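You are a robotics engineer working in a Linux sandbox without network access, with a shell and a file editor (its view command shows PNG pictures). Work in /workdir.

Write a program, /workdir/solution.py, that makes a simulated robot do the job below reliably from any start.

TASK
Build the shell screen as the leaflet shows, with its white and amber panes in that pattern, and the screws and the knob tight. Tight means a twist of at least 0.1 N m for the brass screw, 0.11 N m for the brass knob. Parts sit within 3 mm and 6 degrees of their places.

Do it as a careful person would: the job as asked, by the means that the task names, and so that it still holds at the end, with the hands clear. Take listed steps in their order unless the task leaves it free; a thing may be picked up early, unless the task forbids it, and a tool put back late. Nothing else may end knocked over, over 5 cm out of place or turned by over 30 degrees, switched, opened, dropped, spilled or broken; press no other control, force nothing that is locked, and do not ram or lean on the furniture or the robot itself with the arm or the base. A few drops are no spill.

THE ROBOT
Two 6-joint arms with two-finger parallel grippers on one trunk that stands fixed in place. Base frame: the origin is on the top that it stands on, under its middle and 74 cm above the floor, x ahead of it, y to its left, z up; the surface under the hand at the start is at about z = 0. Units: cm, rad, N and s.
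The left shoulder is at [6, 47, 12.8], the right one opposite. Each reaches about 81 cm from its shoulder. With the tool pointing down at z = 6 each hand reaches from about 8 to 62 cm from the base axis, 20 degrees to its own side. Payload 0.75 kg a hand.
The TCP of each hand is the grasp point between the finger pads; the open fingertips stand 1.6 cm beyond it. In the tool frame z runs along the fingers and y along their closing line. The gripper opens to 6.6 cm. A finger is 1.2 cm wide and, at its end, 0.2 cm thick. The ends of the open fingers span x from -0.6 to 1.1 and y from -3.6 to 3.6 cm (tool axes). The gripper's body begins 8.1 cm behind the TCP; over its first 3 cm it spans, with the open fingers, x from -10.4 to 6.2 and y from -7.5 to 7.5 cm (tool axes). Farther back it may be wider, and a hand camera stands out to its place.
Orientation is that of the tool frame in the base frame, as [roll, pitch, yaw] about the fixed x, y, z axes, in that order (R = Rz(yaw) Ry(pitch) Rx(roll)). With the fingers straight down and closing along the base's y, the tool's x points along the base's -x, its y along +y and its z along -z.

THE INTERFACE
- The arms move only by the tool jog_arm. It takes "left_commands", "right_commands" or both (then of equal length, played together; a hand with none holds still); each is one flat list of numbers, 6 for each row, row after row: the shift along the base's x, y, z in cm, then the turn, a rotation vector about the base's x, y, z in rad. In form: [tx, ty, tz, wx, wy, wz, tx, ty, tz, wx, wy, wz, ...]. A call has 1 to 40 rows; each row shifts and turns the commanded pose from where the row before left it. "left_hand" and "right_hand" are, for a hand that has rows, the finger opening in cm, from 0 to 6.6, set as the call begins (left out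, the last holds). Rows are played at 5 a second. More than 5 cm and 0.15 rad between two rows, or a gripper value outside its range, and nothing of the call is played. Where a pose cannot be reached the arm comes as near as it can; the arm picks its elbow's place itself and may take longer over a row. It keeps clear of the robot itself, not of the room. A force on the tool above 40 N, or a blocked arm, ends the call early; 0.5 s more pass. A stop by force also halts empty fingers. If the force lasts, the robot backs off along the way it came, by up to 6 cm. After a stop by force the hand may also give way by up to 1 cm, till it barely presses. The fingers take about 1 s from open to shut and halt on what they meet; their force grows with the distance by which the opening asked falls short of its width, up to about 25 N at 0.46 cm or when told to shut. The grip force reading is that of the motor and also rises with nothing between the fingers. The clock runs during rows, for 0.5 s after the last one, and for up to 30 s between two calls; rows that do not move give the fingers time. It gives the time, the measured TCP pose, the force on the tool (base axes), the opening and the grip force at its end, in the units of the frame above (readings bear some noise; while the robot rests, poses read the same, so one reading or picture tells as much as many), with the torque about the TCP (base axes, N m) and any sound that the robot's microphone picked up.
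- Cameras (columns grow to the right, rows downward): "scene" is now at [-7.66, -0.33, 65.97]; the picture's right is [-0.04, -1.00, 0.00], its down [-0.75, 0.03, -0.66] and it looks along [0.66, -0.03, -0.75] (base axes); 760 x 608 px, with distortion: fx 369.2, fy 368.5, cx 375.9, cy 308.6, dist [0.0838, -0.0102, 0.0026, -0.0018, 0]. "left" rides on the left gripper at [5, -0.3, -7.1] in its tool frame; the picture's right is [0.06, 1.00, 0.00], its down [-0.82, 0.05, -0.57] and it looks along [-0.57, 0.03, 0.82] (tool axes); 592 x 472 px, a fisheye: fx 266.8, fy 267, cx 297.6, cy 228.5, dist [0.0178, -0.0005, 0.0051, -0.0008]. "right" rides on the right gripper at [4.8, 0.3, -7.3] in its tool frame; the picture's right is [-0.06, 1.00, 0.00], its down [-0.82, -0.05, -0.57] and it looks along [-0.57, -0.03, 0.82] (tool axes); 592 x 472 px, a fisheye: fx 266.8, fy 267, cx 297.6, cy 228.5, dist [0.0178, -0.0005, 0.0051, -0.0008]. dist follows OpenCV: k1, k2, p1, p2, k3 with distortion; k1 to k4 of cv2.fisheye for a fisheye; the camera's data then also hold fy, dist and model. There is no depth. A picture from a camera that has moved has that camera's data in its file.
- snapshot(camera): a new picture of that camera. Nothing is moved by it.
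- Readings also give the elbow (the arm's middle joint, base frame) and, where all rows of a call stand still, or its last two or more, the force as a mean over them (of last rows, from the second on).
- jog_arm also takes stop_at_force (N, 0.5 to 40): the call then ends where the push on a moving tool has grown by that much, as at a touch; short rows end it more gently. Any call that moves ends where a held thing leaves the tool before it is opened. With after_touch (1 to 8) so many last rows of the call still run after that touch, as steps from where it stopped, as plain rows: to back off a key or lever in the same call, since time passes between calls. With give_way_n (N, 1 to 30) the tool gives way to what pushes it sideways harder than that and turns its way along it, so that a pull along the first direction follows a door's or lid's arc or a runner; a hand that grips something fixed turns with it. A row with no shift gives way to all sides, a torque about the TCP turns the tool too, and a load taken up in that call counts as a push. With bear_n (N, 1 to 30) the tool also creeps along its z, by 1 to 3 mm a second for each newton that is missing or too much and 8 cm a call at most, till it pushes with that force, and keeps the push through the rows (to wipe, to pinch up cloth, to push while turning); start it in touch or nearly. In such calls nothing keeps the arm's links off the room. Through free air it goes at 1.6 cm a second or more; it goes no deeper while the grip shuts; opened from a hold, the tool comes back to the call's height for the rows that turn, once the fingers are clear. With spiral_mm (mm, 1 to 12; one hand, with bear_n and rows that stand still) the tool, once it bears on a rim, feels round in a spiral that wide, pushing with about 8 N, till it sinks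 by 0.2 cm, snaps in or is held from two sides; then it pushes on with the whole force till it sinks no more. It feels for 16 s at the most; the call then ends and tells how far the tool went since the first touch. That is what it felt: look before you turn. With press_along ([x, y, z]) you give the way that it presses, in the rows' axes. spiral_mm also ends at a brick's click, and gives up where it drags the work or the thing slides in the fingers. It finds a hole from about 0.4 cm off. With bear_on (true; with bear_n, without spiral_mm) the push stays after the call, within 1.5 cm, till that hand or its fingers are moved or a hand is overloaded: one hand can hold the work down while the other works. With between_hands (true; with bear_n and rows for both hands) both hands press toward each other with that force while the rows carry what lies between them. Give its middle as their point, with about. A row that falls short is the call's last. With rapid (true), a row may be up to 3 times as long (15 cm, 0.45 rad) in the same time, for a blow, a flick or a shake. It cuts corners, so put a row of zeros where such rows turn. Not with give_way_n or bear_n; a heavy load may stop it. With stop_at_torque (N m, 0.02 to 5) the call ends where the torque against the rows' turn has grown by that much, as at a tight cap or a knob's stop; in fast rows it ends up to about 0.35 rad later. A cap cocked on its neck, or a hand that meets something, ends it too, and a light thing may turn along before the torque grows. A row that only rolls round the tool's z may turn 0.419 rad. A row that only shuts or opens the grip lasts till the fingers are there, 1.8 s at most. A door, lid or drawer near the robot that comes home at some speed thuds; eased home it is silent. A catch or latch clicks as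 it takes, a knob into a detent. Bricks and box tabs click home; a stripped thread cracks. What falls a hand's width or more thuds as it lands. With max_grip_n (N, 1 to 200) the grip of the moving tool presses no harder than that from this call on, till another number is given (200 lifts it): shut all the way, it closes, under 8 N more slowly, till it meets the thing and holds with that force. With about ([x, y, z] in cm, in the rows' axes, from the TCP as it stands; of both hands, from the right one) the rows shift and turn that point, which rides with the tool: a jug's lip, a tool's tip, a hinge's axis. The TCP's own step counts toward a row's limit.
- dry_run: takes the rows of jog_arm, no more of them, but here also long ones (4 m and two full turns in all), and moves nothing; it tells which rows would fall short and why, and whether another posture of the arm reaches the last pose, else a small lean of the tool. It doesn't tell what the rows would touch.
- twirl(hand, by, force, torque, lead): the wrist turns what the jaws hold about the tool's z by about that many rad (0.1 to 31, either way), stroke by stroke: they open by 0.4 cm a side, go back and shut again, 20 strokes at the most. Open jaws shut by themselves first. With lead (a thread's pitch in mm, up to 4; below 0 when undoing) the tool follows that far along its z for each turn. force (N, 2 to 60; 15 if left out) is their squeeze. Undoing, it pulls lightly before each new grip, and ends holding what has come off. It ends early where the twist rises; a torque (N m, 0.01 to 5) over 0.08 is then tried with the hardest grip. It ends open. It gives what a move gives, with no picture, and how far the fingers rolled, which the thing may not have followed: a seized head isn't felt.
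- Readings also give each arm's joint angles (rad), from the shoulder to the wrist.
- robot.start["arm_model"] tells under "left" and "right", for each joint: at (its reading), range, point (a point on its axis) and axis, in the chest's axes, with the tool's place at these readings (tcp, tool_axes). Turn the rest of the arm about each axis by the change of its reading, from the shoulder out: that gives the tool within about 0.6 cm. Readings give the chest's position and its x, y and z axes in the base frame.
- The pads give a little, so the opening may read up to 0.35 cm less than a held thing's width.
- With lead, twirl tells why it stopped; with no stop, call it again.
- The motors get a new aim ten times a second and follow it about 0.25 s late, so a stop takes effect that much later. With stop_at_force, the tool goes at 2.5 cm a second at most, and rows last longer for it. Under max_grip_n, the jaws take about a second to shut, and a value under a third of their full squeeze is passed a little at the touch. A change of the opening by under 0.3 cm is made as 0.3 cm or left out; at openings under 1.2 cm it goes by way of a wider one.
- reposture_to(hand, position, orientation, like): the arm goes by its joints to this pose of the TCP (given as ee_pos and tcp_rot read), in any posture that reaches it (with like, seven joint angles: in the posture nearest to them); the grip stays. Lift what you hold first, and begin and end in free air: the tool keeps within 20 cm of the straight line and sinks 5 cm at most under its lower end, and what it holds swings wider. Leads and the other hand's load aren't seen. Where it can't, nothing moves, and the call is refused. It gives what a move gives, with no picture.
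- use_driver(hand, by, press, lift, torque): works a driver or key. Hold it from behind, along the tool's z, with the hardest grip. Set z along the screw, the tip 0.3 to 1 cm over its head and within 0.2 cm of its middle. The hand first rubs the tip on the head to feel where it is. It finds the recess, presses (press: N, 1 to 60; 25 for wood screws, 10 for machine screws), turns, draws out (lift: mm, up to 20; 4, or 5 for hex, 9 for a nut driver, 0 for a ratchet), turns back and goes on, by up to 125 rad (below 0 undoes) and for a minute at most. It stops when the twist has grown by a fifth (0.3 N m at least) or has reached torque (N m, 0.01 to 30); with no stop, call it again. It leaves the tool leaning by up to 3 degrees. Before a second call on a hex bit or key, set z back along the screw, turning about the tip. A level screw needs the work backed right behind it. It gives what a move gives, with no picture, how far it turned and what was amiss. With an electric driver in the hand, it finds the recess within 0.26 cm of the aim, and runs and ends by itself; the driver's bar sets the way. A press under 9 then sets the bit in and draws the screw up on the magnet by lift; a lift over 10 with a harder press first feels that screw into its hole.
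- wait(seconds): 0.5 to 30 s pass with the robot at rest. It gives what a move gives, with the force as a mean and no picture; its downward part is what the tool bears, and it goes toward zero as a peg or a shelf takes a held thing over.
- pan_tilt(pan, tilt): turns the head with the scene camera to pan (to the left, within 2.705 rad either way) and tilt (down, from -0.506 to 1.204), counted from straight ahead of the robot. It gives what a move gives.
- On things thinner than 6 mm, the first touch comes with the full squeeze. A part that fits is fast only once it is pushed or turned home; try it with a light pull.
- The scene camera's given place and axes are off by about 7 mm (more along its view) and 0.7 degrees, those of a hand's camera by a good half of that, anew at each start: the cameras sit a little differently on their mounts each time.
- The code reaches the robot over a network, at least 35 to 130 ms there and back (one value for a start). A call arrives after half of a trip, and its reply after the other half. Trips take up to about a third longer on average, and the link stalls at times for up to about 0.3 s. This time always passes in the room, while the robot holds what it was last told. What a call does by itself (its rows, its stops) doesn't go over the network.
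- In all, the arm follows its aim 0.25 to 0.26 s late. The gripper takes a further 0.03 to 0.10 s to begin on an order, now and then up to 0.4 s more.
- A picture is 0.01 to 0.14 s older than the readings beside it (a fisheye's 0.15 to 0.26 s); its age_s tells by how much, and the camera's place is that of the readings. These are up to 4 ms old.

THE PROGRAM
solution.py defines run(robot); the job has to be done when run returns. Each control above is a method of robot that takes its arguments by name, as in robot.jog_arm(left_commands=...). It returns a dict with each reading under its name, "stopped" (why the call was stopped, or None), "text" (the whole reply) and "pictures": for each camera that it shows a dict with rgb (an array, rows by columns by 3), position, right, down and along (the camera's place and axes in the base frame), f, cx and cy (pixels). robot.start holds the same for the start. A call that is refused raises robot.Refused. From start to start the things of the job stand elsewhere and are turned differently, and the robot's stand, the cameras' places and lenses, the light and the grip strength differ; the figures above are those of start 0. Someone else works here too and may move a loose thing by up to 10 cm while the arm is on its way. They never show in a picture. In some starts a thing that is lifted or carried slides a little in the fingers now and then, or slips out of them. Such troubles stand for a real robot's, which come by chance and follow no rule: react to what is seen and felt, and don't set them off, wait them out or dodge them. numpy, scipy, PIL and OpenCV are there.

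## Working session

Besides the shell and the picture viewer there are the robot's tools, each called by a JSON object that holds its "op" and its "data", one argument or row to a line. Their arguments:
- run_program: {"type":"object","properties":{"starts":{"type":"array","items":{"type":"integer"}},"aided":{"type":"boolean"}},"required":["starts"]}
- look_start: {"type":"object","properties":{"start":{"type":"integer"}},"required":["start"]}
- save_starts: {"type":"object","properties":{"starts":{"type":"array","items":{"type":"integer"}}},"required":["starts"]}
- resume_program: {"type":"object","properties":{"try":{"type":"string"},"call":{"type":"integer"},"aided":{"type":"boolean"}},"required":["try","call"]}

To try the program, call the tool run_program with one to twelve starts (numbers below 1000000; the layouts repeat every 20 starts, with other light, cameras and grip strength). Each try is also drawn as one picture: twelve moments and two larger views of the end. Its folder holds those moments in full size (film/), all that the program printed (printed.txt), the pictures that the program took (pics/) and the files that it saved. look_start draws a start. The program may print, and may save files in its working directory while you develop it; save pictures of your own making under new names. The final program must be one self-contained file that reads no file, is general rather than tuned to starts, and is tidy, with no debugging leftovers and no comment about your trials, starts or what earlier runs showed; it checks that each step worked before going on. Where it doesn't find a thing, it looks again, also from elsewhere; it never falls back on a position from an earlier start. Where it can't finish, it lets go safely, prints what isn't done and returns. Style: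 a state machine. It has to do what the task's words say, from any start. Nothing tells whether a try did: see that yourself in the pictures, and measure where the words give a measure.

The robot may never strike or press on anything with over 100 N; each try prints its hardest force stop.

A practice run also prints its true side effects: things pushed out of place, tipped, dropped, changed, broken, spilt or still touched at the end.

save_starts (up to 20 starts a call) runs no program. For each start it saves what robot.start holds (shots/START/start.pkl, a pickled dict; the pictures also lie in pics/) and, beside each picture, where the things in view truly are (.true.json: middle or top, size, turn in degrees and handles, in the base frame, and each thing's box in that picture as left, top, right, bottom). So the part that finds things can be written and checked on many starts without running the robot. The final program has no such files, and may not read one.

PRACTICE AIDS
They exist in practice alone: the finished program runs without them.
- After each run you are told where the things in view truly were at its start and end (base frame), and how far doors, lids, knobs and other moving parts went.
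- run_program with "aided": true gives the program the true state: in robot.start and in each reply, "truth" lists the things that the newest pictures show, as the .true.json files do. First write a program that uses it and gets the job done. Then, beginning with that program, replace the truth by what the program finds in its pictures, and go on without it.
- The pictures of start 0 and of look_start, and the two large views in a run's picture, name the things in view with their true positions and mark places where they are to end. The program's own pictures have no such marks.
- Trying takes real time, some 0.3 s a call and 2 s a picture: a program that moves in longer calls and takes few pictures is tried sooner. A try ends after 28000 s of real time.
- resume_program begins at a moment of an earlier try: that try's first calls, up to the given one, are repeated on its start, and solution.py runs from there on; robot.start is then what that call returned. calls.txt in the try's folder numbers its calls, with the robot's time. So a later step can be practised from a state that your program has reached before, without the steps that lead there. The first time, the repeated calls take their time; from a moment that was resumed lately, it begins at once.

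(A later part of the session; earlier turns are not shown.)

```bash
cd /workdir; awk '/^== #.*STAND_UP step 14/{f=1} /^== #.*STOW/{f=0} f' runs/062_start45/printed.txt | grep -E "^==|^[A-Z_]+:|find_held|drive|aim |roll|dip" | cut -c1-175 | sed -n 1,150p
```

```text
== #761 t=1575 STAND_UP step 14 screwdriver frame (23.21,-3.59,0.00|-0.0,0.0,-14.7)
   #763 find_held held (-5.91,0.16,-2.40|-4.3,-74.2,-176.9) []
   #769 find_held held (-4.34,0.15,-3.60|-7.8,-54.4,-172.3) []
   #775 find_held held (-2.89,0.01,-4.69|-3.5,-38.1,-174.4) []
   #781 find_held held (-0.77,0.01,-5.68|-1.7,-20.8,-173.8) []
   #787 find_held held (-0.44,0.01,-5.59|-1.3,-16.2,-174.1) []
   #793 find_held held (-0.14,0.02,-5.60|-1.1,-13.6,-174.0) []
== #793 t=1651 CARRY step 14 screwdriver frame (23.21,-3.59,0.00|-0.0,0.0,-14.7)
   #797 find_held held (-0.14,0.04,-5.58|-1.2,-13.6,-173.4) []
== #797 t=1662 TIGHTEN step 14 screwdriver frame (23.19,-3.46,0.01|-0.1,0.0,-15.0)
   #808 find_held held (-0.12,0.05,-5.60|-1.5,-13.4,-174.0) []
   #813 aim [0 0] calls 16 foot 0.04 0.04 0.46 rot [ -20.19    1.39 -173.21] held [0.12 0.05 5.6 ] []
   #814 dip 1.46 (12.90,-0.45,23.89|0.6,0.1,164.8) F [2.0, 13.0, 15.0]
   #815 roll (2.85, 0.12) {'stop_at_torque': 0.16} -> False at 2.85 Tz 0.036 (12.96,-0.74,23.78|-0.7,-1.3,-80.2) w 2.74 
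   #815 drive False foot 0.00 0.08 -0.12 rot [ -6.95 -10.74 -59.29] held [0.12 0.05 5.6 ] []
   #816 dip -1.00 (12.86,-0.78,24.49|-0.3,-0.2,-80.1) F [1.5, 10.7, 4.8]
   #822 find_held held (-0.14,0.03,-5.57|-1.2,-13.6,-173.6) []
   #825 aim [0 0] calls 9 foot -0.02 -0.01 0.31 rot [ -21.2     1.27 -172.57] held [0.14 0.03 5.57] []
   #826 dip 1.31 (12.80,-0.60,23.91|1.3,0.3,164.8) F [-0.7, -10.7, -4.9]
   #827 roll (2.85, 0.12) {'stop_at_torque': 0.16} -> False at 2.84 Tz 0.053 (12.94,-0.68,23.77|-0.6,-1.4,-79.6) w 2.74 
   #827 drive False foot 0.04 0.05 -0.11 rot [ -6.75 -11.03 -58.13] held [0.14 0.03 5.57] []
   #828 dip -1.00 (12.91,-0.86,24.84|0.2,0.1,-79.7) F [1.0, 5.3, 0.4]
   #833 find_held held (-0.13,0.04,-5.58|-1.3,-13.5,-173.4) []
   #839 aim [0.1 0. ] calls 11 foot 0.14 0.12 0.59 rot [ -20.53    0.64 -172.51] held [0.13 0.04 5.58] []
   #840 dip 1.59 (12.72,-0.49,23.93|0.6,-0.0,165.0) F [-1.0, 7.1, 9.0]
   #841 roll (2.85, 0.12) {'stop_at_torque': 0.16} -> False at 2.84 Tz 0.030 (12.96,-0.65,23.75|-0.2,-0.6,-79.7) w 2.74 
   #841 drive False foot 0.00 -0.06 -0.13 rot [ -7.61 -11.3  -58.02] held [0.13 0.04 5.58] []
   #842 dip -1.00 (12.96,-0.91,24.73|0.6,0.9,-80.1) F [3.2, 15.7, 6.0]
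   #850 find_held held (-0.22,0.01,-5.53|-1.0,-14.3,-173.3) []
   #852 aim [-0.07  0.07] calls 10 foot -0.13 0.09 0.50 rot [ -21.26   -0.22 -171.99] held [0.22 0.01 5.53] []
   #853 dip 1.50 (12.83,-0.58,23.87|0.2,-0.2,165.2) F [-2.5, -8.0, -4.8]
   #854 roll (2.85, 0.12) {'stop_at_torque': 0.16} -> False at 2.84 Tz 0.035 (12.98,-0.77,23.78|-0.3,-0.2,-79.9) w 2.74 
   #854 drive False foot 0.01 -0.07 -0.05 rot [ -7.93 -12.58 -57.94] held [0.22 0.01 5.53] []
   #855 dip -1.00 (13.12,-0.97,25.08|0.7,1.4,-80.3) F [-0.5, 0.7, -2.1]
   #865 find_held held (-0.23,-0.00,-5.54|-0.9,-14.4,-173.3) []
   #867 aim [ 0.01 -0.1 ] calls 12 foot -0.00 -0.06 0.40 rot [ -21.48   -0.59 -172.48] held [ 0.23 -0.    5.54] []
   #868 dip 1.40 (12.80,-0.41,23.86|0.3,-0.2,164.7) F [0.2, 3.9, 8.8]
   #869 roll (2.85, 0.12) {'stop_at_torque': 0.16} -> False at 2.85 Tz 0.037 (13.26,-0.65,23.46|1.0,0.5,-80.1) w 2.74 
   #869 drive False foot -0.28 -0.31 -0.38 rot [ -9.43 -12.54 -58.  ] held [ 0.23 -0.    5.54] []
   #870 dip -1.00 (13.03,-1.15,25.39|1.7,2.6,-80.0) F [2.1, 7.2, 1.7]
   #881 find_held held (-0.31,0.02,-5.51|-1.2,-15.1,-173.6) []
   #883 aim [0.06 0.08] calls 13 foot 0.06 0.12 0.70 rot [ -21.72   -1.2  -172.54] held [0.31 0.02 5.51] []
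   #884 dip 1.70 (12.61,-0.50,23.86|-0.2,-0.7,165.0) F [-0.4, 1.9, 7.9]
   #885 roll (2.85, 0.12) {'stop_at_torque': 0.16} -> True at 2.46 Tz -0.037 (13.11,-0.86,23.69|1.9,0.6,-57.9) w 2.74 
   #885 drive True foot -0.12 -0.18 -0.12 rot [ -8.08 -13.93 -36.03] held [0.31 0.02 5.51] []
   #886 dip 0.88 (13.12,-0.84,23.69|1.7,0.4,-57.6) F [-1.8, -8.6, 1.7]
   #887 roll (2.85, 0.12) {'stop_at_torque': 0.16} -> True at 2.53 Tz -0.021 (13.08,-0.90,23.69|1.5,0.4,-61.8) w 2.74 
   #887 drive True foot -0.10 -0.10 -0.12 rot [ -8.13 -13.69 -39.94] held [0.31 0.02 5.51] []
   #888 dip -1.00 (13.04,-0.97,24.14|1.8,0.9,-61.3) F [-0.2, 0.3, -2.7]
== #888 t=1882 CARRY step 15 screwdriver frame (23.13,-3.38,0.00|-0.1,0.0,-15.1)
   #893 find_held held (-0.44,-0.04,-5.44|-0.6,-15.4,-173.9) []
== #893 t=1896 TIGHTEN step 15 screwdriver frame (23.02,-3.28,0.00|-0.1,0.0,-15.2)
   #901 find_held held (-0.46,-0.00,-5.48|-1.0,-14.9,-174.1) []
   #903 aim [0 0] calls 10 foot 0.01 0.06 0.39 rot [ -22.86    0.57 -172.23] held [ 0.46 -0.    5.48] []
   #904 dip 1.39 (32.86,-5.85,23.75|1.1,0.0,165.3) F [1.3, 0.4, 1.8]
   #905 roll (2.85, 0.12) {'stop_at_torque': 0.16} -> False at 2.84 Tz 0.085 (33.15,-6.18,23.81|-0.2,-0.2,-104.6) w 2.74 
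   #905 drive False foot 0.11 -0.23 0.02 rot [-11.47 -11.54 -83.21] held [ 0.46 -0.    5.48] []
   #906 dip -1.00 (32.96,-6.66,25.03|0.4,0.6,-104.9) F [-3.4, -5.2, -6.0]
   #912 find_held held (-0.44,0.00,-5.45|-1.0,-14.9,-173.9) []
   #914 aim [0 0] calls 8 foot 0.05 0.07 0.48 rot [ -22.5     0.07 -172.53] held [0.44 0.   5.45] []
   #915 dip 1.48 (32.93,-5.82,23.76|0.5,-0.2,165.0) F [-6.3, -10.0, -6.7]
   #916 roll (2.85, 0.12) {'stop_at_torque': 0.16} -> False at 2.84 Tz 0.026 (33.20,-6.19,23.79|0.1,0.1,-104.6) w 2.74 
   #916 drive False foot 0.05 -0.24 0.04 rot [-11.86 -11.48 -82.92] held [0.44 0.   5.45] []
   #917 dip -1.00 (32.95,-6.66,25.16|0.6,1.1,-105.0) F [-3.0, -5.0, -7.4]
   #925 find_held held (-0.45,-0.04,-5.07|-0.9,-16.6,-174.7) []
   #927 aim [0.1 0. ] calls 10 foot 0.13 0.06 0.60 rot [ -25.07   -0.16 -173.36] held [ 0.45 -0.04  5.07] []
TIGHTEN: the screwdriver has tilted in the fingers
== #927 t=1980 RECOVER step 15 screwdriver frame (23.11,-3.28,0.00|-0.1,0.0,-15.1)
== #932 t=1996 PARK step 15 screwdriver frame (23.16,-3.47,0.00|-0.0,0.0,-15.2)
== #932 t=1996 STAND_UP step 15 screwdriver frame (23.16,-3.47,0.00|-0.0,0.0,-15.2)
   #934 find_held held (-0.45,0.00,-5.00|-1.6,-18.4,-174.6) []
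   #940 find_held held (-0.02,0.01,-5.11|-1.5,-16.7,-173.0) []
== #940 t=2017 CARRY step 15 screwdriver frame (23.16,-3.47,0.00|-0.0,0.0,-15.2)
   #944 find_held held (-0.07,0.02,-4.93|-1.5,-13.8,-173.9) []
== #944 t=2030 TIGHTEN step 15 screwdriver frame (23.14,-3.37,0.01|-0.1,-0.0,-15.0)
   #949 find_held held (-0.08,0.02,-4.88|-1.4,-13.4,-173.6) []
   #955 aim [0 0] calls 11 foot 0.09 0.09 0.61 rot [ -20.71    0.46 -172.81] held [0.08 0.02 4.88] []
   #956 dip 1.61 (33.25,-6.05,23.18|0.4,-0.1,164.9) F [-2.2, -4.5, 0.1]
   #957 roll (2.85, 0.12) {'stop_at_torque': 0.16} -> False at 2.84 Tz 0.062 (33.38,-6.13,23.04|0.5,-0.3,-104.8) w 2.63 
   #957 drive False foot -0.06 0.04 -0.15 rot [-11.06  -9.34 -83.18] held [0.08 0.02 4.88] []
   #958 dip -1.00 (33.18,-6.34,24.52|1.2,1.4,-104.9) F [-3.0, -5.2, -5.8]
   #965 find_held held (-0.72,-0.03,-4.70|-1.3,-18.7,-174.2) []
   #969 aim [0 0] calls 11 foot -0.04 0.06 0.34 rot [ -27.3     1.92 -171.75] held [ 0.72 -0.03  4.7 ] []
TIGHTEN: the screwdriver has tilted in the fingers
== #969 t=2087 RECOVER step 15 screwdriver frame (23.18,-3.33,0.01|-0.1,-0.0,-14.9)
== #974 t=2103 PARK step 15 screwdriver frame (23.17,-3.44,0.00|-0.0,0.0,-15.1)
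== #974 t=2103 STAND_UP step 15 screwdriver frame (23.17,-3.44,0.00|-0.0,0.0,-15.1)
   #976 find_held held (-0.70,0.01,-4.85|-2.1,-21.3,-174.0) []
   #982 find_held held (-0.31,0.04,-4.85|-2.2,-17.7,-174.0) []
   #988 find_held held (-0.28,0.14,-4.85|-3.4,-17.9,-173.0) []
   #994 find_held held (-0.20,0.13,-4.81|-3.3,-17.2,-172.3) []
   #1000 find_held held (-0.08,0.13,-4.78|-3.1,-16.2,-172.0) []
== #1000 t=2162 CARRY step 15 screwdriver frame (23.17,-3.44,0.00|-0.0,0.0,-15.1)
   #1004 find_held held (-0.22,0.15,-4.74|-3.1,-13.9,-172.5) []
== #1004 t=2172 TIGHTEN step 15 screwdriver frame (23.21,-3.34,-0.00|-0.0,0.0,-14.8)
   #1007 find_held held (-0.07,0.15,-4.70|-3.2,-13.7,-173.0) []
   #1015 aim [0 0] calls 11 foot 0.02 -0.06 0.68 rot [ -21.26    2.65 -172.64] held [0.07 0.15 4.7 ] []
   #1016 dip 1.68 (33.43,-5.79,23.10|0.2,-0.1,164.7) F [-1.4, -0.7, 4.4]
   #1017 roll (2.85, 0.12) {'stop_at_torque': 0.16} -> False at 2.84 Tz 0.038 (33.36,-6.10,23.06|0.5,-0.2,-104.7) w 2.57 
   #1017 drive False foot -0.14 0.02 0.06 rot [-12.75  -8.46 -82.73] held [0.07 0.15 4.7 ] []
   #1018 dip -1.00 (33.17,-6.28,24.51|1.2,1.6,-105.1) F [6.5, 10.6, 5.1]
   #1028 find_held held (-0.31,0.10,-4.62|-2.8,-16.3,-172.7) []
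   #1033 aim [0 0] calls 15 foot 0.00 0.11 0.46 rot [ -24.12    2.89 -171.46] held [0.31 0.1  4.62] []
   #1034 dip 1.46 (33.24,-5.84,23.00|0.4,-0.5,165.1) F [6.4, 10.0, 15.0]
   #1035 roll (2.85, 0.12) {'stop_at_torque': 0.16} -> True at 2.16 Tz 0.012 (33.76,-6.60,22.75|0.6,-0.7,-66.4) w 2.57 
   #1035 drive True foot -0.44 0.13 -0.18 rot [ -9.16 -13.43 -44.26] held [0.31 0.1  4.62] []
   #1036 dip 0.82 (33.78,-6.55,22.74|0.4,-0.9,-66.3) F [-5.7, -10.4, -0.3]
   #1037 roll (2.85, 0.12) {'stop_at_torque': 0.16} -> False at 2.85 Tz 0.046 (33.27,-6.32,22.81|0.4,0.3,-105.0) w 2.57 
   #1037 drive False foot -0.07 -0.06 -0.11 rot [-14.59 -11.31 -82.48] held [0.31 0.1  4.62] []
   #1038 dip -1.00 (33.40,-6.56,23.52|0.9,1.2,-105.6) F [0.5, 1.4, -1.7]
   #1047 find_held held (-0.95,0.00,-4.06|-2.3,-25.8,-174.2) []
   #1050 aim [0.1 0. ] calls 12 foot 0.15 0.03 0.45 rot [ -38.59    2.67 -169.39] held [0.95 0.   4.06] []
TIGHTEN: the screwdriver has tilted in the fingers
== #1050 t=2282 RECOVER step 15 screwdriver frame (23.22,-3.32,0.00|-0.1,0.0,-14.7)
== #1055 t=2298 PARK step 15 screwdriver frame (23.22,-3.39,0.00|-0.0,0.0,-14.9)
== #1055 t=2298 STAND_UP step 15 screwdriver frame (23.22,-3.39,0.00|-0.0,0.0,-14.9)
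   #1057 find_held held (-0.95,0.02,-3.59|-3.0,-27.9,-174.3) []
   #1063 find_held held (-0.23,0.05,-3.73|-2.7,-22.0,-173.6) []
   #1069 find_held held (-0.11,0.09,-3.72|-3.3,-21.1,-173.6) []
== #1069 t=2332 CARRY step 15 screwdriver frame (23.22,-3.39,0.00|-0.0,0.0,-14.9)
   #1073 find_held held (-0.24,0.11,-3.64|-3.3,-18.4,-173.4) []
== #1073 t=2342 TIGHTEN step 15 screwdriver frame (23.24,-3.33,0.00|-0.0,-0.0,-14.7)
   #1076 find_held held (-0.25,0.11,-3.67|-3.2,-19.1,-173.1) []
   #1080 aim [0 0] calls 7 foot 0.04 0.09 0.54 rot [ -28.81    3.19 -171.45] held [0.25 0.11 3.67] []
   #1081 dip 1.54 (33.26,-5.92,21.88|1.3,-0.5,165.0) F [-3.3, -5.9, 2.9]
   #1082 roll (2.85, 0.12) {'stop_at_torque': 0.16} -> True at -0.88 Tz 0.020 (33.34,-5.78,21.88|0.9,0.6,109.0) w 2.39 
   #1082 drive True foot 0.18 0.15 -0.08 rot [ 19.95 -14.88 128.63] held [0.25 0.11 3.67] []
   #1083 dip 0.92 (33.27,-5.68,21.75|1.3,0.6,109.2) F [-1.1, 0.1, 7.1]
   #1084 roll (2.85, 0.12) {'stop_at_torque': 0.16} -> True at -0.82 Tz -0.030 (33.27,-5.65,21.74|1.1,0.6,105.6) w 2.39 
   #1084 drive True foot 0.30 0.05 -0.23 rot [ 19.21 -15.46 125.32] held [0.25 0.11 3.67] []
   #1085 dip -1.00 (33.17,-5.77,22.43|0.7,0.1,106.1) F [7.1, 11.3, 5.9]
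```

```bash
cd /workdir && wc -l src/*.py && cat tmp/face2.py && grep -n "def inspect" -A60 src/*.py | head -150
```

```text
   235 src/a_base.py
   333 src/b_vision.py
   354 src/c_arm.py
  1054 src/d_job.py
    85 src/dev.py
    25 src/t_search.py
    24 src/t_tow.py
    38 src/x1.py
    21 src/x10.py
    17 src/x11.py
    14 src/x12.py
    65 src/x13.py
    39 src/x14.py
    29 src/x15.py
    62 src/x2.py
    55 src/x3.py
    27 src/x4.py
    96 src/x5.py
     4 src/x6.py
    14 src/x7.py
    14 src/x8.py
    40 src/x9.py
  2645 total
import pickle,numpy as np,cv2
exec('\n'.join(open('src/'+f).read() for f in ['a_base.py','b_vision.py','c_arm.py','d_job.py']))
np.set_printoptions(precision=2,suppress=True,linewidth=200)
def mk(c):
    v=View(dict(c['q'],rgb=cv2.imdecode(c['q']['rgb'],1)),c['camera']); v.hidden=np.unpackbits(c['hidden'])[:v.hidden.size].reshape(v.hidden.shape); return v
def fill(v,kind,place):
    corners,material=kind.pieces[0]; lo,hi=corners.min(0),corners.max(0)
    pts=np.array(list(itertools.product(np.linspace(-.6,.6,7)*hi[0],[0],lo[2]+np.linspace(.25,.8,7)*(hi-lo)[2])))
    px=v.project(carry(place,pts)); ok=v.shows(px); rgb=sample(v.rgb,px)
    return (likeness(rgb,material)[ok].mean() if ok.any() else 0), np.median(rgb,0)
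if __name__=='__main__':
  R={}
  for c in pickle.load(open('tmp/check_cases.pkl','rb')):
    v=mk(c); k=c['k']; s=LEAFLET[k]
    f,rgb=fill(v,s.kind,c['frame']@s.seat); R.setdefault((s.kind.name,'pos'),[]).append((f,c['score'],c['run'],c['n'],k,rgb))
    for j in range(k+1,12):
        s=LEAFLET[j]
        if abs(s.seat[2,3]-LEAFLET[k].seat[2,3])<8:
            f,rgb=fill(v,s.kind,c['frame']@s.seat); R.setdefault((s.kind.name,'neg'),[]).append((f,0,c['run'],c['n'],j,rgb))
  for key,l in sorted(R.items()):
    l.sort(key=lambda x:x[0],reverse=key[1]=='neg'); print(key,len(l),'median %.2f'%np.median([x[0] for x in l]))
    for x in l[:7]: print('    %.2f score %.2f'%x[:2],*x[2:])
src/d_job.py:895:    def inspect(self, aside):
src/d_job.py-896-        """Fits the part in its seat: a round one from above, others from the side."""
src/d_job.py-897-        kind, eye = self.kind, self.arm if self.kind.twist else self.helper
src/d_job.py-898-        if kind.twist:
src/d_job.py-899-            self.travel(eye, eye.leaning(self.seat @ pose(yaw=aside) @ kind.grip @ pose(z=-3.5)))
src/d_job.py-900-        else:
src/d_job.py-901-            self.withdraw(self.arm)
src/d_job.py-902-            self.watch(max(corners[:, 2].max() for corners, _ in moved(kind.pieces, self.step.seat)), 4 * aside)
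src/d_job.py-903-        self.world.loosen_frame(0.1, 0.008)
src/d_job.py-904-        view = self.sight_frame(eye)
src/d_job.py-905-        return fit(view, Shape(kind.pieces), self.seat, spread(0.1, 0.05, 0.4, 0.01, 0.02, 0.01),
src/d_job.py-906-                   [(self.screen, self.world.frame)])
src/d_job.py-907-
src/d_job.py-908-    def check(self):
src/d_job.py-909-        """Makes sure, from up to three sides, that the part is in its seat and all the way down."""
src/d_job.py-910-        kind, seen = self.kind, False
src/d_job.py-911-        for found in map(self.inspect, (0, 1, -1)):
src/d_job.py-912-            if found.score > (0.38 if kind.twist else 0.53):
src/d_job.py-913-                seen = True
src/d_job.py-914-                if gap(found.pose, self.seat)[2] < 0.3:
src/d_job.py-915-                    break
src/d_job.py-916-        else:
src/d_job.py-917-            self.stage = (State.FASTEN if kind.twist else State.CHECK) if seen else State.SEARCH
src/d_job.py-918-            raise Trouble(f"the {kind.name} is not {'quite home' if seen else 'in its seat'}")
src/d_job.py-919-        self.withdraw_both()
src/d_job.py-920-        self.count_step()
src/d_job.py-921-        return State.PARK if self.done < len(LEAFLET) else State.FINISH
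src/d_job.py-922-
src/d_job.py-923-    # ----- The screwdriver
src/d_job.py-924-
src/d_job.py-925-    def on_tip(self, spot, yaw, tilt, swing):
src/d_job.py-926-        """The hand's pose that has the screwdriver's tip on a spot, at this angle to the fingers."""
src/d_job.py-927-        turned = hand(yaw=yaw, tilt=tilt)
src/d_job.py-928-        return pose(*(spot - (turned @ swung(self.held, swing))[:3, 3])) @ turned
src/d_job.py-929-
src/d_job.py-930-    def stand_up(self):
src/d_job.py-931-        """Sets the screwdriver on its tip and swings the hand up in stages, so that it pivots in a light grip.
src/d_job.py-932-
src/d_job.py-933-        It leans the way it is to pivot, so that the push on its tip helps. Meanwhile the hand goes sideways
src/d_job.py-934-        until it is over the tip, and a little more, as the push bends the arm the other way.
src/d_job.py-935-        """
src/d_job.py-936-        arm, spot = self.arm, np.r_[self.driver_home[:2, 3] + (0, 7), TRAY_FLOOR]
src/d_job.py-937-        yaw = arm.bearing(self.driver_home) + 1.65
src/d_job.py-938-        self.travel(arm, hand(*spot[:2], 14, yaw), 14)
src/d_job.py-939-        self.find_held(arm.look())
src/d_job.py-940-        for _ in range(8):
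src/d_job.py-941-            swing = swing_of(self.held)
src/d_job.py-942-            if (abs(swing) < 0.035 and slant_of(self.held) < 0.06) or swing > STEEPEST_TILT + 0.12:
src/d_job.py-943-                break
src/d_job.py-944-            stages = [(min(each + np.clip(4 * swing, -PIVOT_LEAN, PIVOT_LEAN), STEEPEST_TILT), each)
src/d_job.py-945-                      for each in np.linspace(swing, max(swing - 0.45, 0.2 * swing), 9)]
src/d_job.py-946-            arm.move(*(self.on_tip(spot + [0, 0, height], yaw, *stages[0]) for height in (2, 1)))
src/d_job.py-947-            arm.grip(0, LIGHT_GRIP)
src/d_job.py-948-            way = [self.on_tip(spot - [0, 0, PRESS], yaw, *stage) @ pose(y=sideways)
src/d_job.py-949-                   for stage, sideways in zip(stages, np.linspace(0, self.held[1, 3] + PRESS / 2, 9))]
src/d_job.py-950-            arm.follow([*(raised(way[0], height) for height in (1, 0.6, 0.3, 0, 0)), *way], touching=True)
src/d_job.py-951-            arm.grip(0)
src/d_job.py-952-            arm.move(raised(arm.tool, 2), step=1)
src/d_job.py-953-            self.held = swung(self.held, stages[-1][1])
src/d_job.py-954-            self.find_held(arm.look())
src/d_job.py-955-        if slant_of(self.held) > 0.08:
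```

```bash
cd /workdir && cat src/a_base.py
```

```text
"""Builds the shell screen: posts, lower panes, cross bars, upper panes, rail, screws, knob.

The head camera finds each thing roughly. The hand cameras then fit its edges to a model, both
where it lies and in the fingers. Sightings of the frame keep the arms calibrated. A state machine
(class Job) takes the parts through the leaflet's order and checks each step. A part that was moved
or has fallen is searched for, picked up as it lies and, if need be, set upright in the other hand.

Units are cm and rad. A pose is a 4 x 4 matrix, in the base frame unless said otherwise.
"""
import itertools
from collections import namedtuple
from enum import Enum

import cv2
import numpy as np
from scipy.linalg import block_diag
from scipy.spatial import ConvexHull
from scipy.spatial.transform import Rotation


class Trouble(Exception):
    """A step did not work out."""


# ---------------------------------------------------------------------------------------------
# Rigid motions
# ---------------------------------------------------------------------------------------------

def twist(six):
    """The pose for a shift and a rotation vector."""
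    matrix = np.eye(4)
    matrix[:3, 3] = six[:3]
    matrix[:3, :3] = Rotation.from_rotvec(six[3:]).as_matrix()
    return matrix


def untwist(matrix):
    return np.r_[matrix[:3, 3], Rotation.from_matrix(matrix[:3, :3]).as_rotvec()]


def pose(x=0.0, y=0.0, z=0.0, yaw=0.0):
    return twist([x, y, z, 0, 0, yaw])


def inverse(matrix):
    return np.linalg.inv(matrix)


def carry(matrix, points):
    return np.asarray(points) @ matrix[:3, :3].T + matrix[:3, 3]


def adjoint(matrix):
    """Maps a small twist in a pose's own axes to the same motion in its parent's axes."""
    turn = matrix[:3, :3]
    return np.block([[turn, np.cross(matrix[:3, 3], turn.T).T], [np.zeros((3, 3)), turn]])


def gap(goal, start):
    """The shift and the turn, in base axes, that lead from one pose to another."""
    turn = Rotation.from_matrix(goal[:3, :3] @ start[:3, :3].T)
    return np.r_[goal[:3, 3] - start[:3, 3], turn.as_rotvec()]


def nudged(matrix, six):
    """A pose after a shift and a turn in base axes."""
    return pose(*matrix[:3, 3]) @ twist(six) @ pose(*-matrix[:3, 3]) @ matrix


def heading(matrix):
    return np.arctan2(matrix[1, 0], matrix[0, 0])


def tilt_of(matrix):
    return np.arccos(min(1, abs(matrix[2, 2])))


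def levelled(matrix):
    return pose(*matrix[:3, 3], heading(matrix))


def wrap(angle):
    return (angle + np.pi) % (2 * np.pi) - np.pi


def direction(angle):
    return np.array([np.cos(angle), np.sin(angle)])


def spread(*sigmas):
    return np.diag(np.square(sigmas))


def raised(matrix, height):
    return pose(z=height) @ matrix


HALF_TURN = pose(yaw=np.pi)
DOWNWARD = twist([0, 0, 0, 0, np.pi, 0])


def hand(x=0.0, y=0.0, z=0.0, yaw=0.0, tilt=0.0):
    """A tool pose with the fingers down. The camera looks towards yaw; tilt swings them that way."""
    return pose(x, y, z, yaw) @ twist([0, 0, 0, 0, -tilt, 0]) @ DOWNWARD


# ---------------------------------------------------------------------------------------------
# Models of the things, as convex pieces. The origin is under the middle, x runs lengthwise.
# ---------------------------------------------------------------------------------------------

NOTHING, WOOD, HOLE, BRASS, WHITE, AMBER, PINE, BLACK, STEEL, HANDLE, TABLE, SHADE = range(12)

TRAY_FLOOR = 0.4
BASE_TOP = 2.91
POST_TOP = 16.8
POST_LENGTH = 15.7
TENON = 1.81
BAY = 6.74
END_POST = 10.4
SCREW_HOLE = 10.58
BAR_HEIGHT = 1.55
RAIL_HEIGHT = 1.68
STUD_TOP = 2.85
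SHANK = 1.56
SCREW_HEAD = 0.47


def box(x0, x1, y0, y1, z0, z1, material=WOOD):
    return np.array(list(itertools.product((x0, x1), (y0, y1), (z0, z1))), float), material


def slab(half_x, half_y, z0, z1, material=WOOD):
    return box(-half_x, half_x, -half_y, half_y, z0, z1, material)


def rod(x, profile, material):
    """An upright round piece; the profile lists radius and height."""
    angles = np.arange(20) * np.pi / 10
    return np.array([(x + r * np.cos(a), r * np.sin(a), z) for r, z in profile for a in angles]), material


def cheeks(x0, x1, z0, z1):
    """The two walls of a groove with its flared mouth."""
    outline = ((0.8, z0), (0.16, z0), (0.16, z1 - 1.0), (0.54, z1), (0.8, z1))
    return [(np.array([(x, side * y, z) for x in (x0, x1) for y, z in outline]), WOOD) for side in (1, -1)]


def moved(pieces, matrix):
    return [(carry(matrix, corners), material) for corners, material in pieces]


def both_ends(pieces):
    return pieces + moved(pieces, HALF_TURN)


def pane(material):
    outline = ((2.8, 0.0), (3.0, 0.2), (3.0, 5.8), (2.8, 6.0))
    return [(np.array([(s * x, y, z) for s in (1, -1) for y in (-0.125, 0.125) for x, z in outline]), material)]


FRAME = [slab(12.14, 4.4, 0.79, BASE_TOP), slab(12.5, 5.0, 0.22, 0.79)] + both_ends(
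    [box(9.82, 11.41, -0.8, 0.8, BASE_TOP, POST_TOP), *cheeks(9.36, 9.82, BASE_TOP, POST_TOP),
     box(2.89, 3.85, -0.82, 0.82, BASE_TOP - 0.01, BASE_TOP + 0.002, HOLE),
     rod(SCREW_HOLE, [(0.315, POST_TOP - 0.01), (0.315, POST_TOP + 0.002)], HOLE)])
POST = [slab(0.3, 0.8, TENON, POST_LENGTH), slab(0.44, 0.76, 0.1, TENON)] + both_ends(
    cheeks(0.3, 0.74, TENON, POST_LENGTH))
BAR = [slab(2.5, 0.575, 0, BAR_HEIGHT)] + both_ends([box(2.5, 2.98, -0.125, 0.125, 0, BAR_HEIGHT)])
RAIL = [slab(12.05, 1.256, 0, RAIL_HEIGHT), rod(0, [(0.28, RAIL_HEIGHT), (0.28, STUD_TOP)], BRASS)] + both_ends(
    [rod(SCREW_HOLE, [(0.34, RAIL_HEIGHT - 0.01), (0.34, RAIL_HEIGHT + 0.002)], HOLE)])
SCREW = [rod(0, [(0.3, 0), (0.3, SHANK)], BRASS), rod(0, [(0.54, SHANK), (0.54, 1.93), (0.4, 2.03)], BRASS)]
KNOB = [rod(0, [(1.31, 0), (1.31, 1.5), (1.22, 1.75), (1.08, 1.92), (0.1, 2.8)], BRASS)]
SHAFT = [rod(0, [(0.14, 0), (0.265, 0.3), (0.265, 1.4)], BLACK), rod(0, [(0.28, 1.4), (0.28, 4.25)], STEEL)]
DRIVER = SHAFT + [rod(0, [(1.28, 4.25), (1.41, 4.5), (1.32, 5.4)], BRASS),
                  rod(0, [(1.32, 5.4), (1.69, 6.43), (1.74, 8.67)], BLACK),
                  rod(0, [(1.74, 8.67), (1.41, 9.15), (0.7, 9.5)], BRASS)]

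# One finger in the tool frame, y counted from its pad: its outline as the hand camera sees it,
# and hulls of all that it hides.
FINGER_OUTLINE = np.array([(1.66, 1.84, -2.47), (1.19, 0.79, -0.07), (0.89, 0.02, 1.53),
                           (-0.11, -0.01, 1.45), (-2.1, 0.55, -3.95)])
FINGER_HULLS = [np.r_[FINGER_OUTLINE, [(-2.35, 0.65, -5.0), (1.9, 2.4, -4.5)]],
                np.array([(1.85 + 0.85 * np.cos(a), y, -5.05 + 0.85 * np.sin(a))
                          for a in np.arange(12) * np.pi / 6 for y in (0.75, 3.1)]
                         + list(itertools.product((-1.9, 2.2), (0.77, 3.1), (-5.7, -7.5))))]
FINGERTIP = 1.55


class Shape:
    """Convex pieces with points strewn along their edges. Cover hides edges but offers none."""

    SPACING = 0.08

    def __init__(self, pieces, cover=()):
        self.pieces = pieces
        self.solids = []
        for corners, material in [*pieces, *cover]:
            planes = ConvexHull(corners).equations
            self.solids.append((planes[np.unique(planes.round(5), axis=0, return_index=True)[1]], material))
        strewn = [edge for corners, _ in pieces for edge in self._edges(corners)]
        self.points, self.tangents, self.faces = map(np.concatenate, zip(*strewn))

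    def contains(self, points):
        return np.any([(points @ planes[:, :3].T + planes[:, 3]).max(-1) < 0 for planes, _ in self.solids], 0)

    def _edges(self, corners):
        hull = ConvexHull(corners)
        normals = hull.equations[:, :3]
        for i, neighbours in enumerate(hull.neighbors):
            for j in neighbours[neighbours > i]:
                a, b = corners[np.intersect1d(hull.simplices[i], hull.simplices[j])]
                length = np.linalg.norm(b - a)
                if normals[i] @ normals[j] < 0.9999 and length > 0.05:
                    count = max(1, round(length / self.SPACING))
                    yield (a + np.outer((np.arange(count) + 0.5) / count, b - a),
                           np.tile((b - a) / length, (count, 1)), np.tile(normals[[i, j]], (count, 1, 1)))


def cast(origin, rays, bodies):
    """What each ray meets first among bodies (shape, pose): distance, material and normal."""
    count = len(rays)
    distance, materials, normals = np.full(count, 1e3), np.full(count, NOTHING), np.zeros((count, 3))
    for shape, place in bodies:
        start, ways = carry(inverse(place), origin), rays @ place[:3, :3]
        for planes, material in shape.solids:
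            slope = ways @ planes[:, :3].T
            slope[np.abs(slope) < 1e-9] = 1e-9
            crossing = -(planes[:, :3] @ start + planes[:, 3]) / slope
            entries = np.where(slope < 0, crossing, -np.inf)
            entry = entries.max(1)
            hit = (entry > 0) & (entry < np.where(slope > 0, crossing, np.inf).min(1)) & (entry < distance - 1e-6)
            distance[hit], materials[hit] = entry[hit], material
            normals[hit] = planes[entries[hit].argmax(1), :3] @ place[:3, :3].T
    return distance, materials, normals
```

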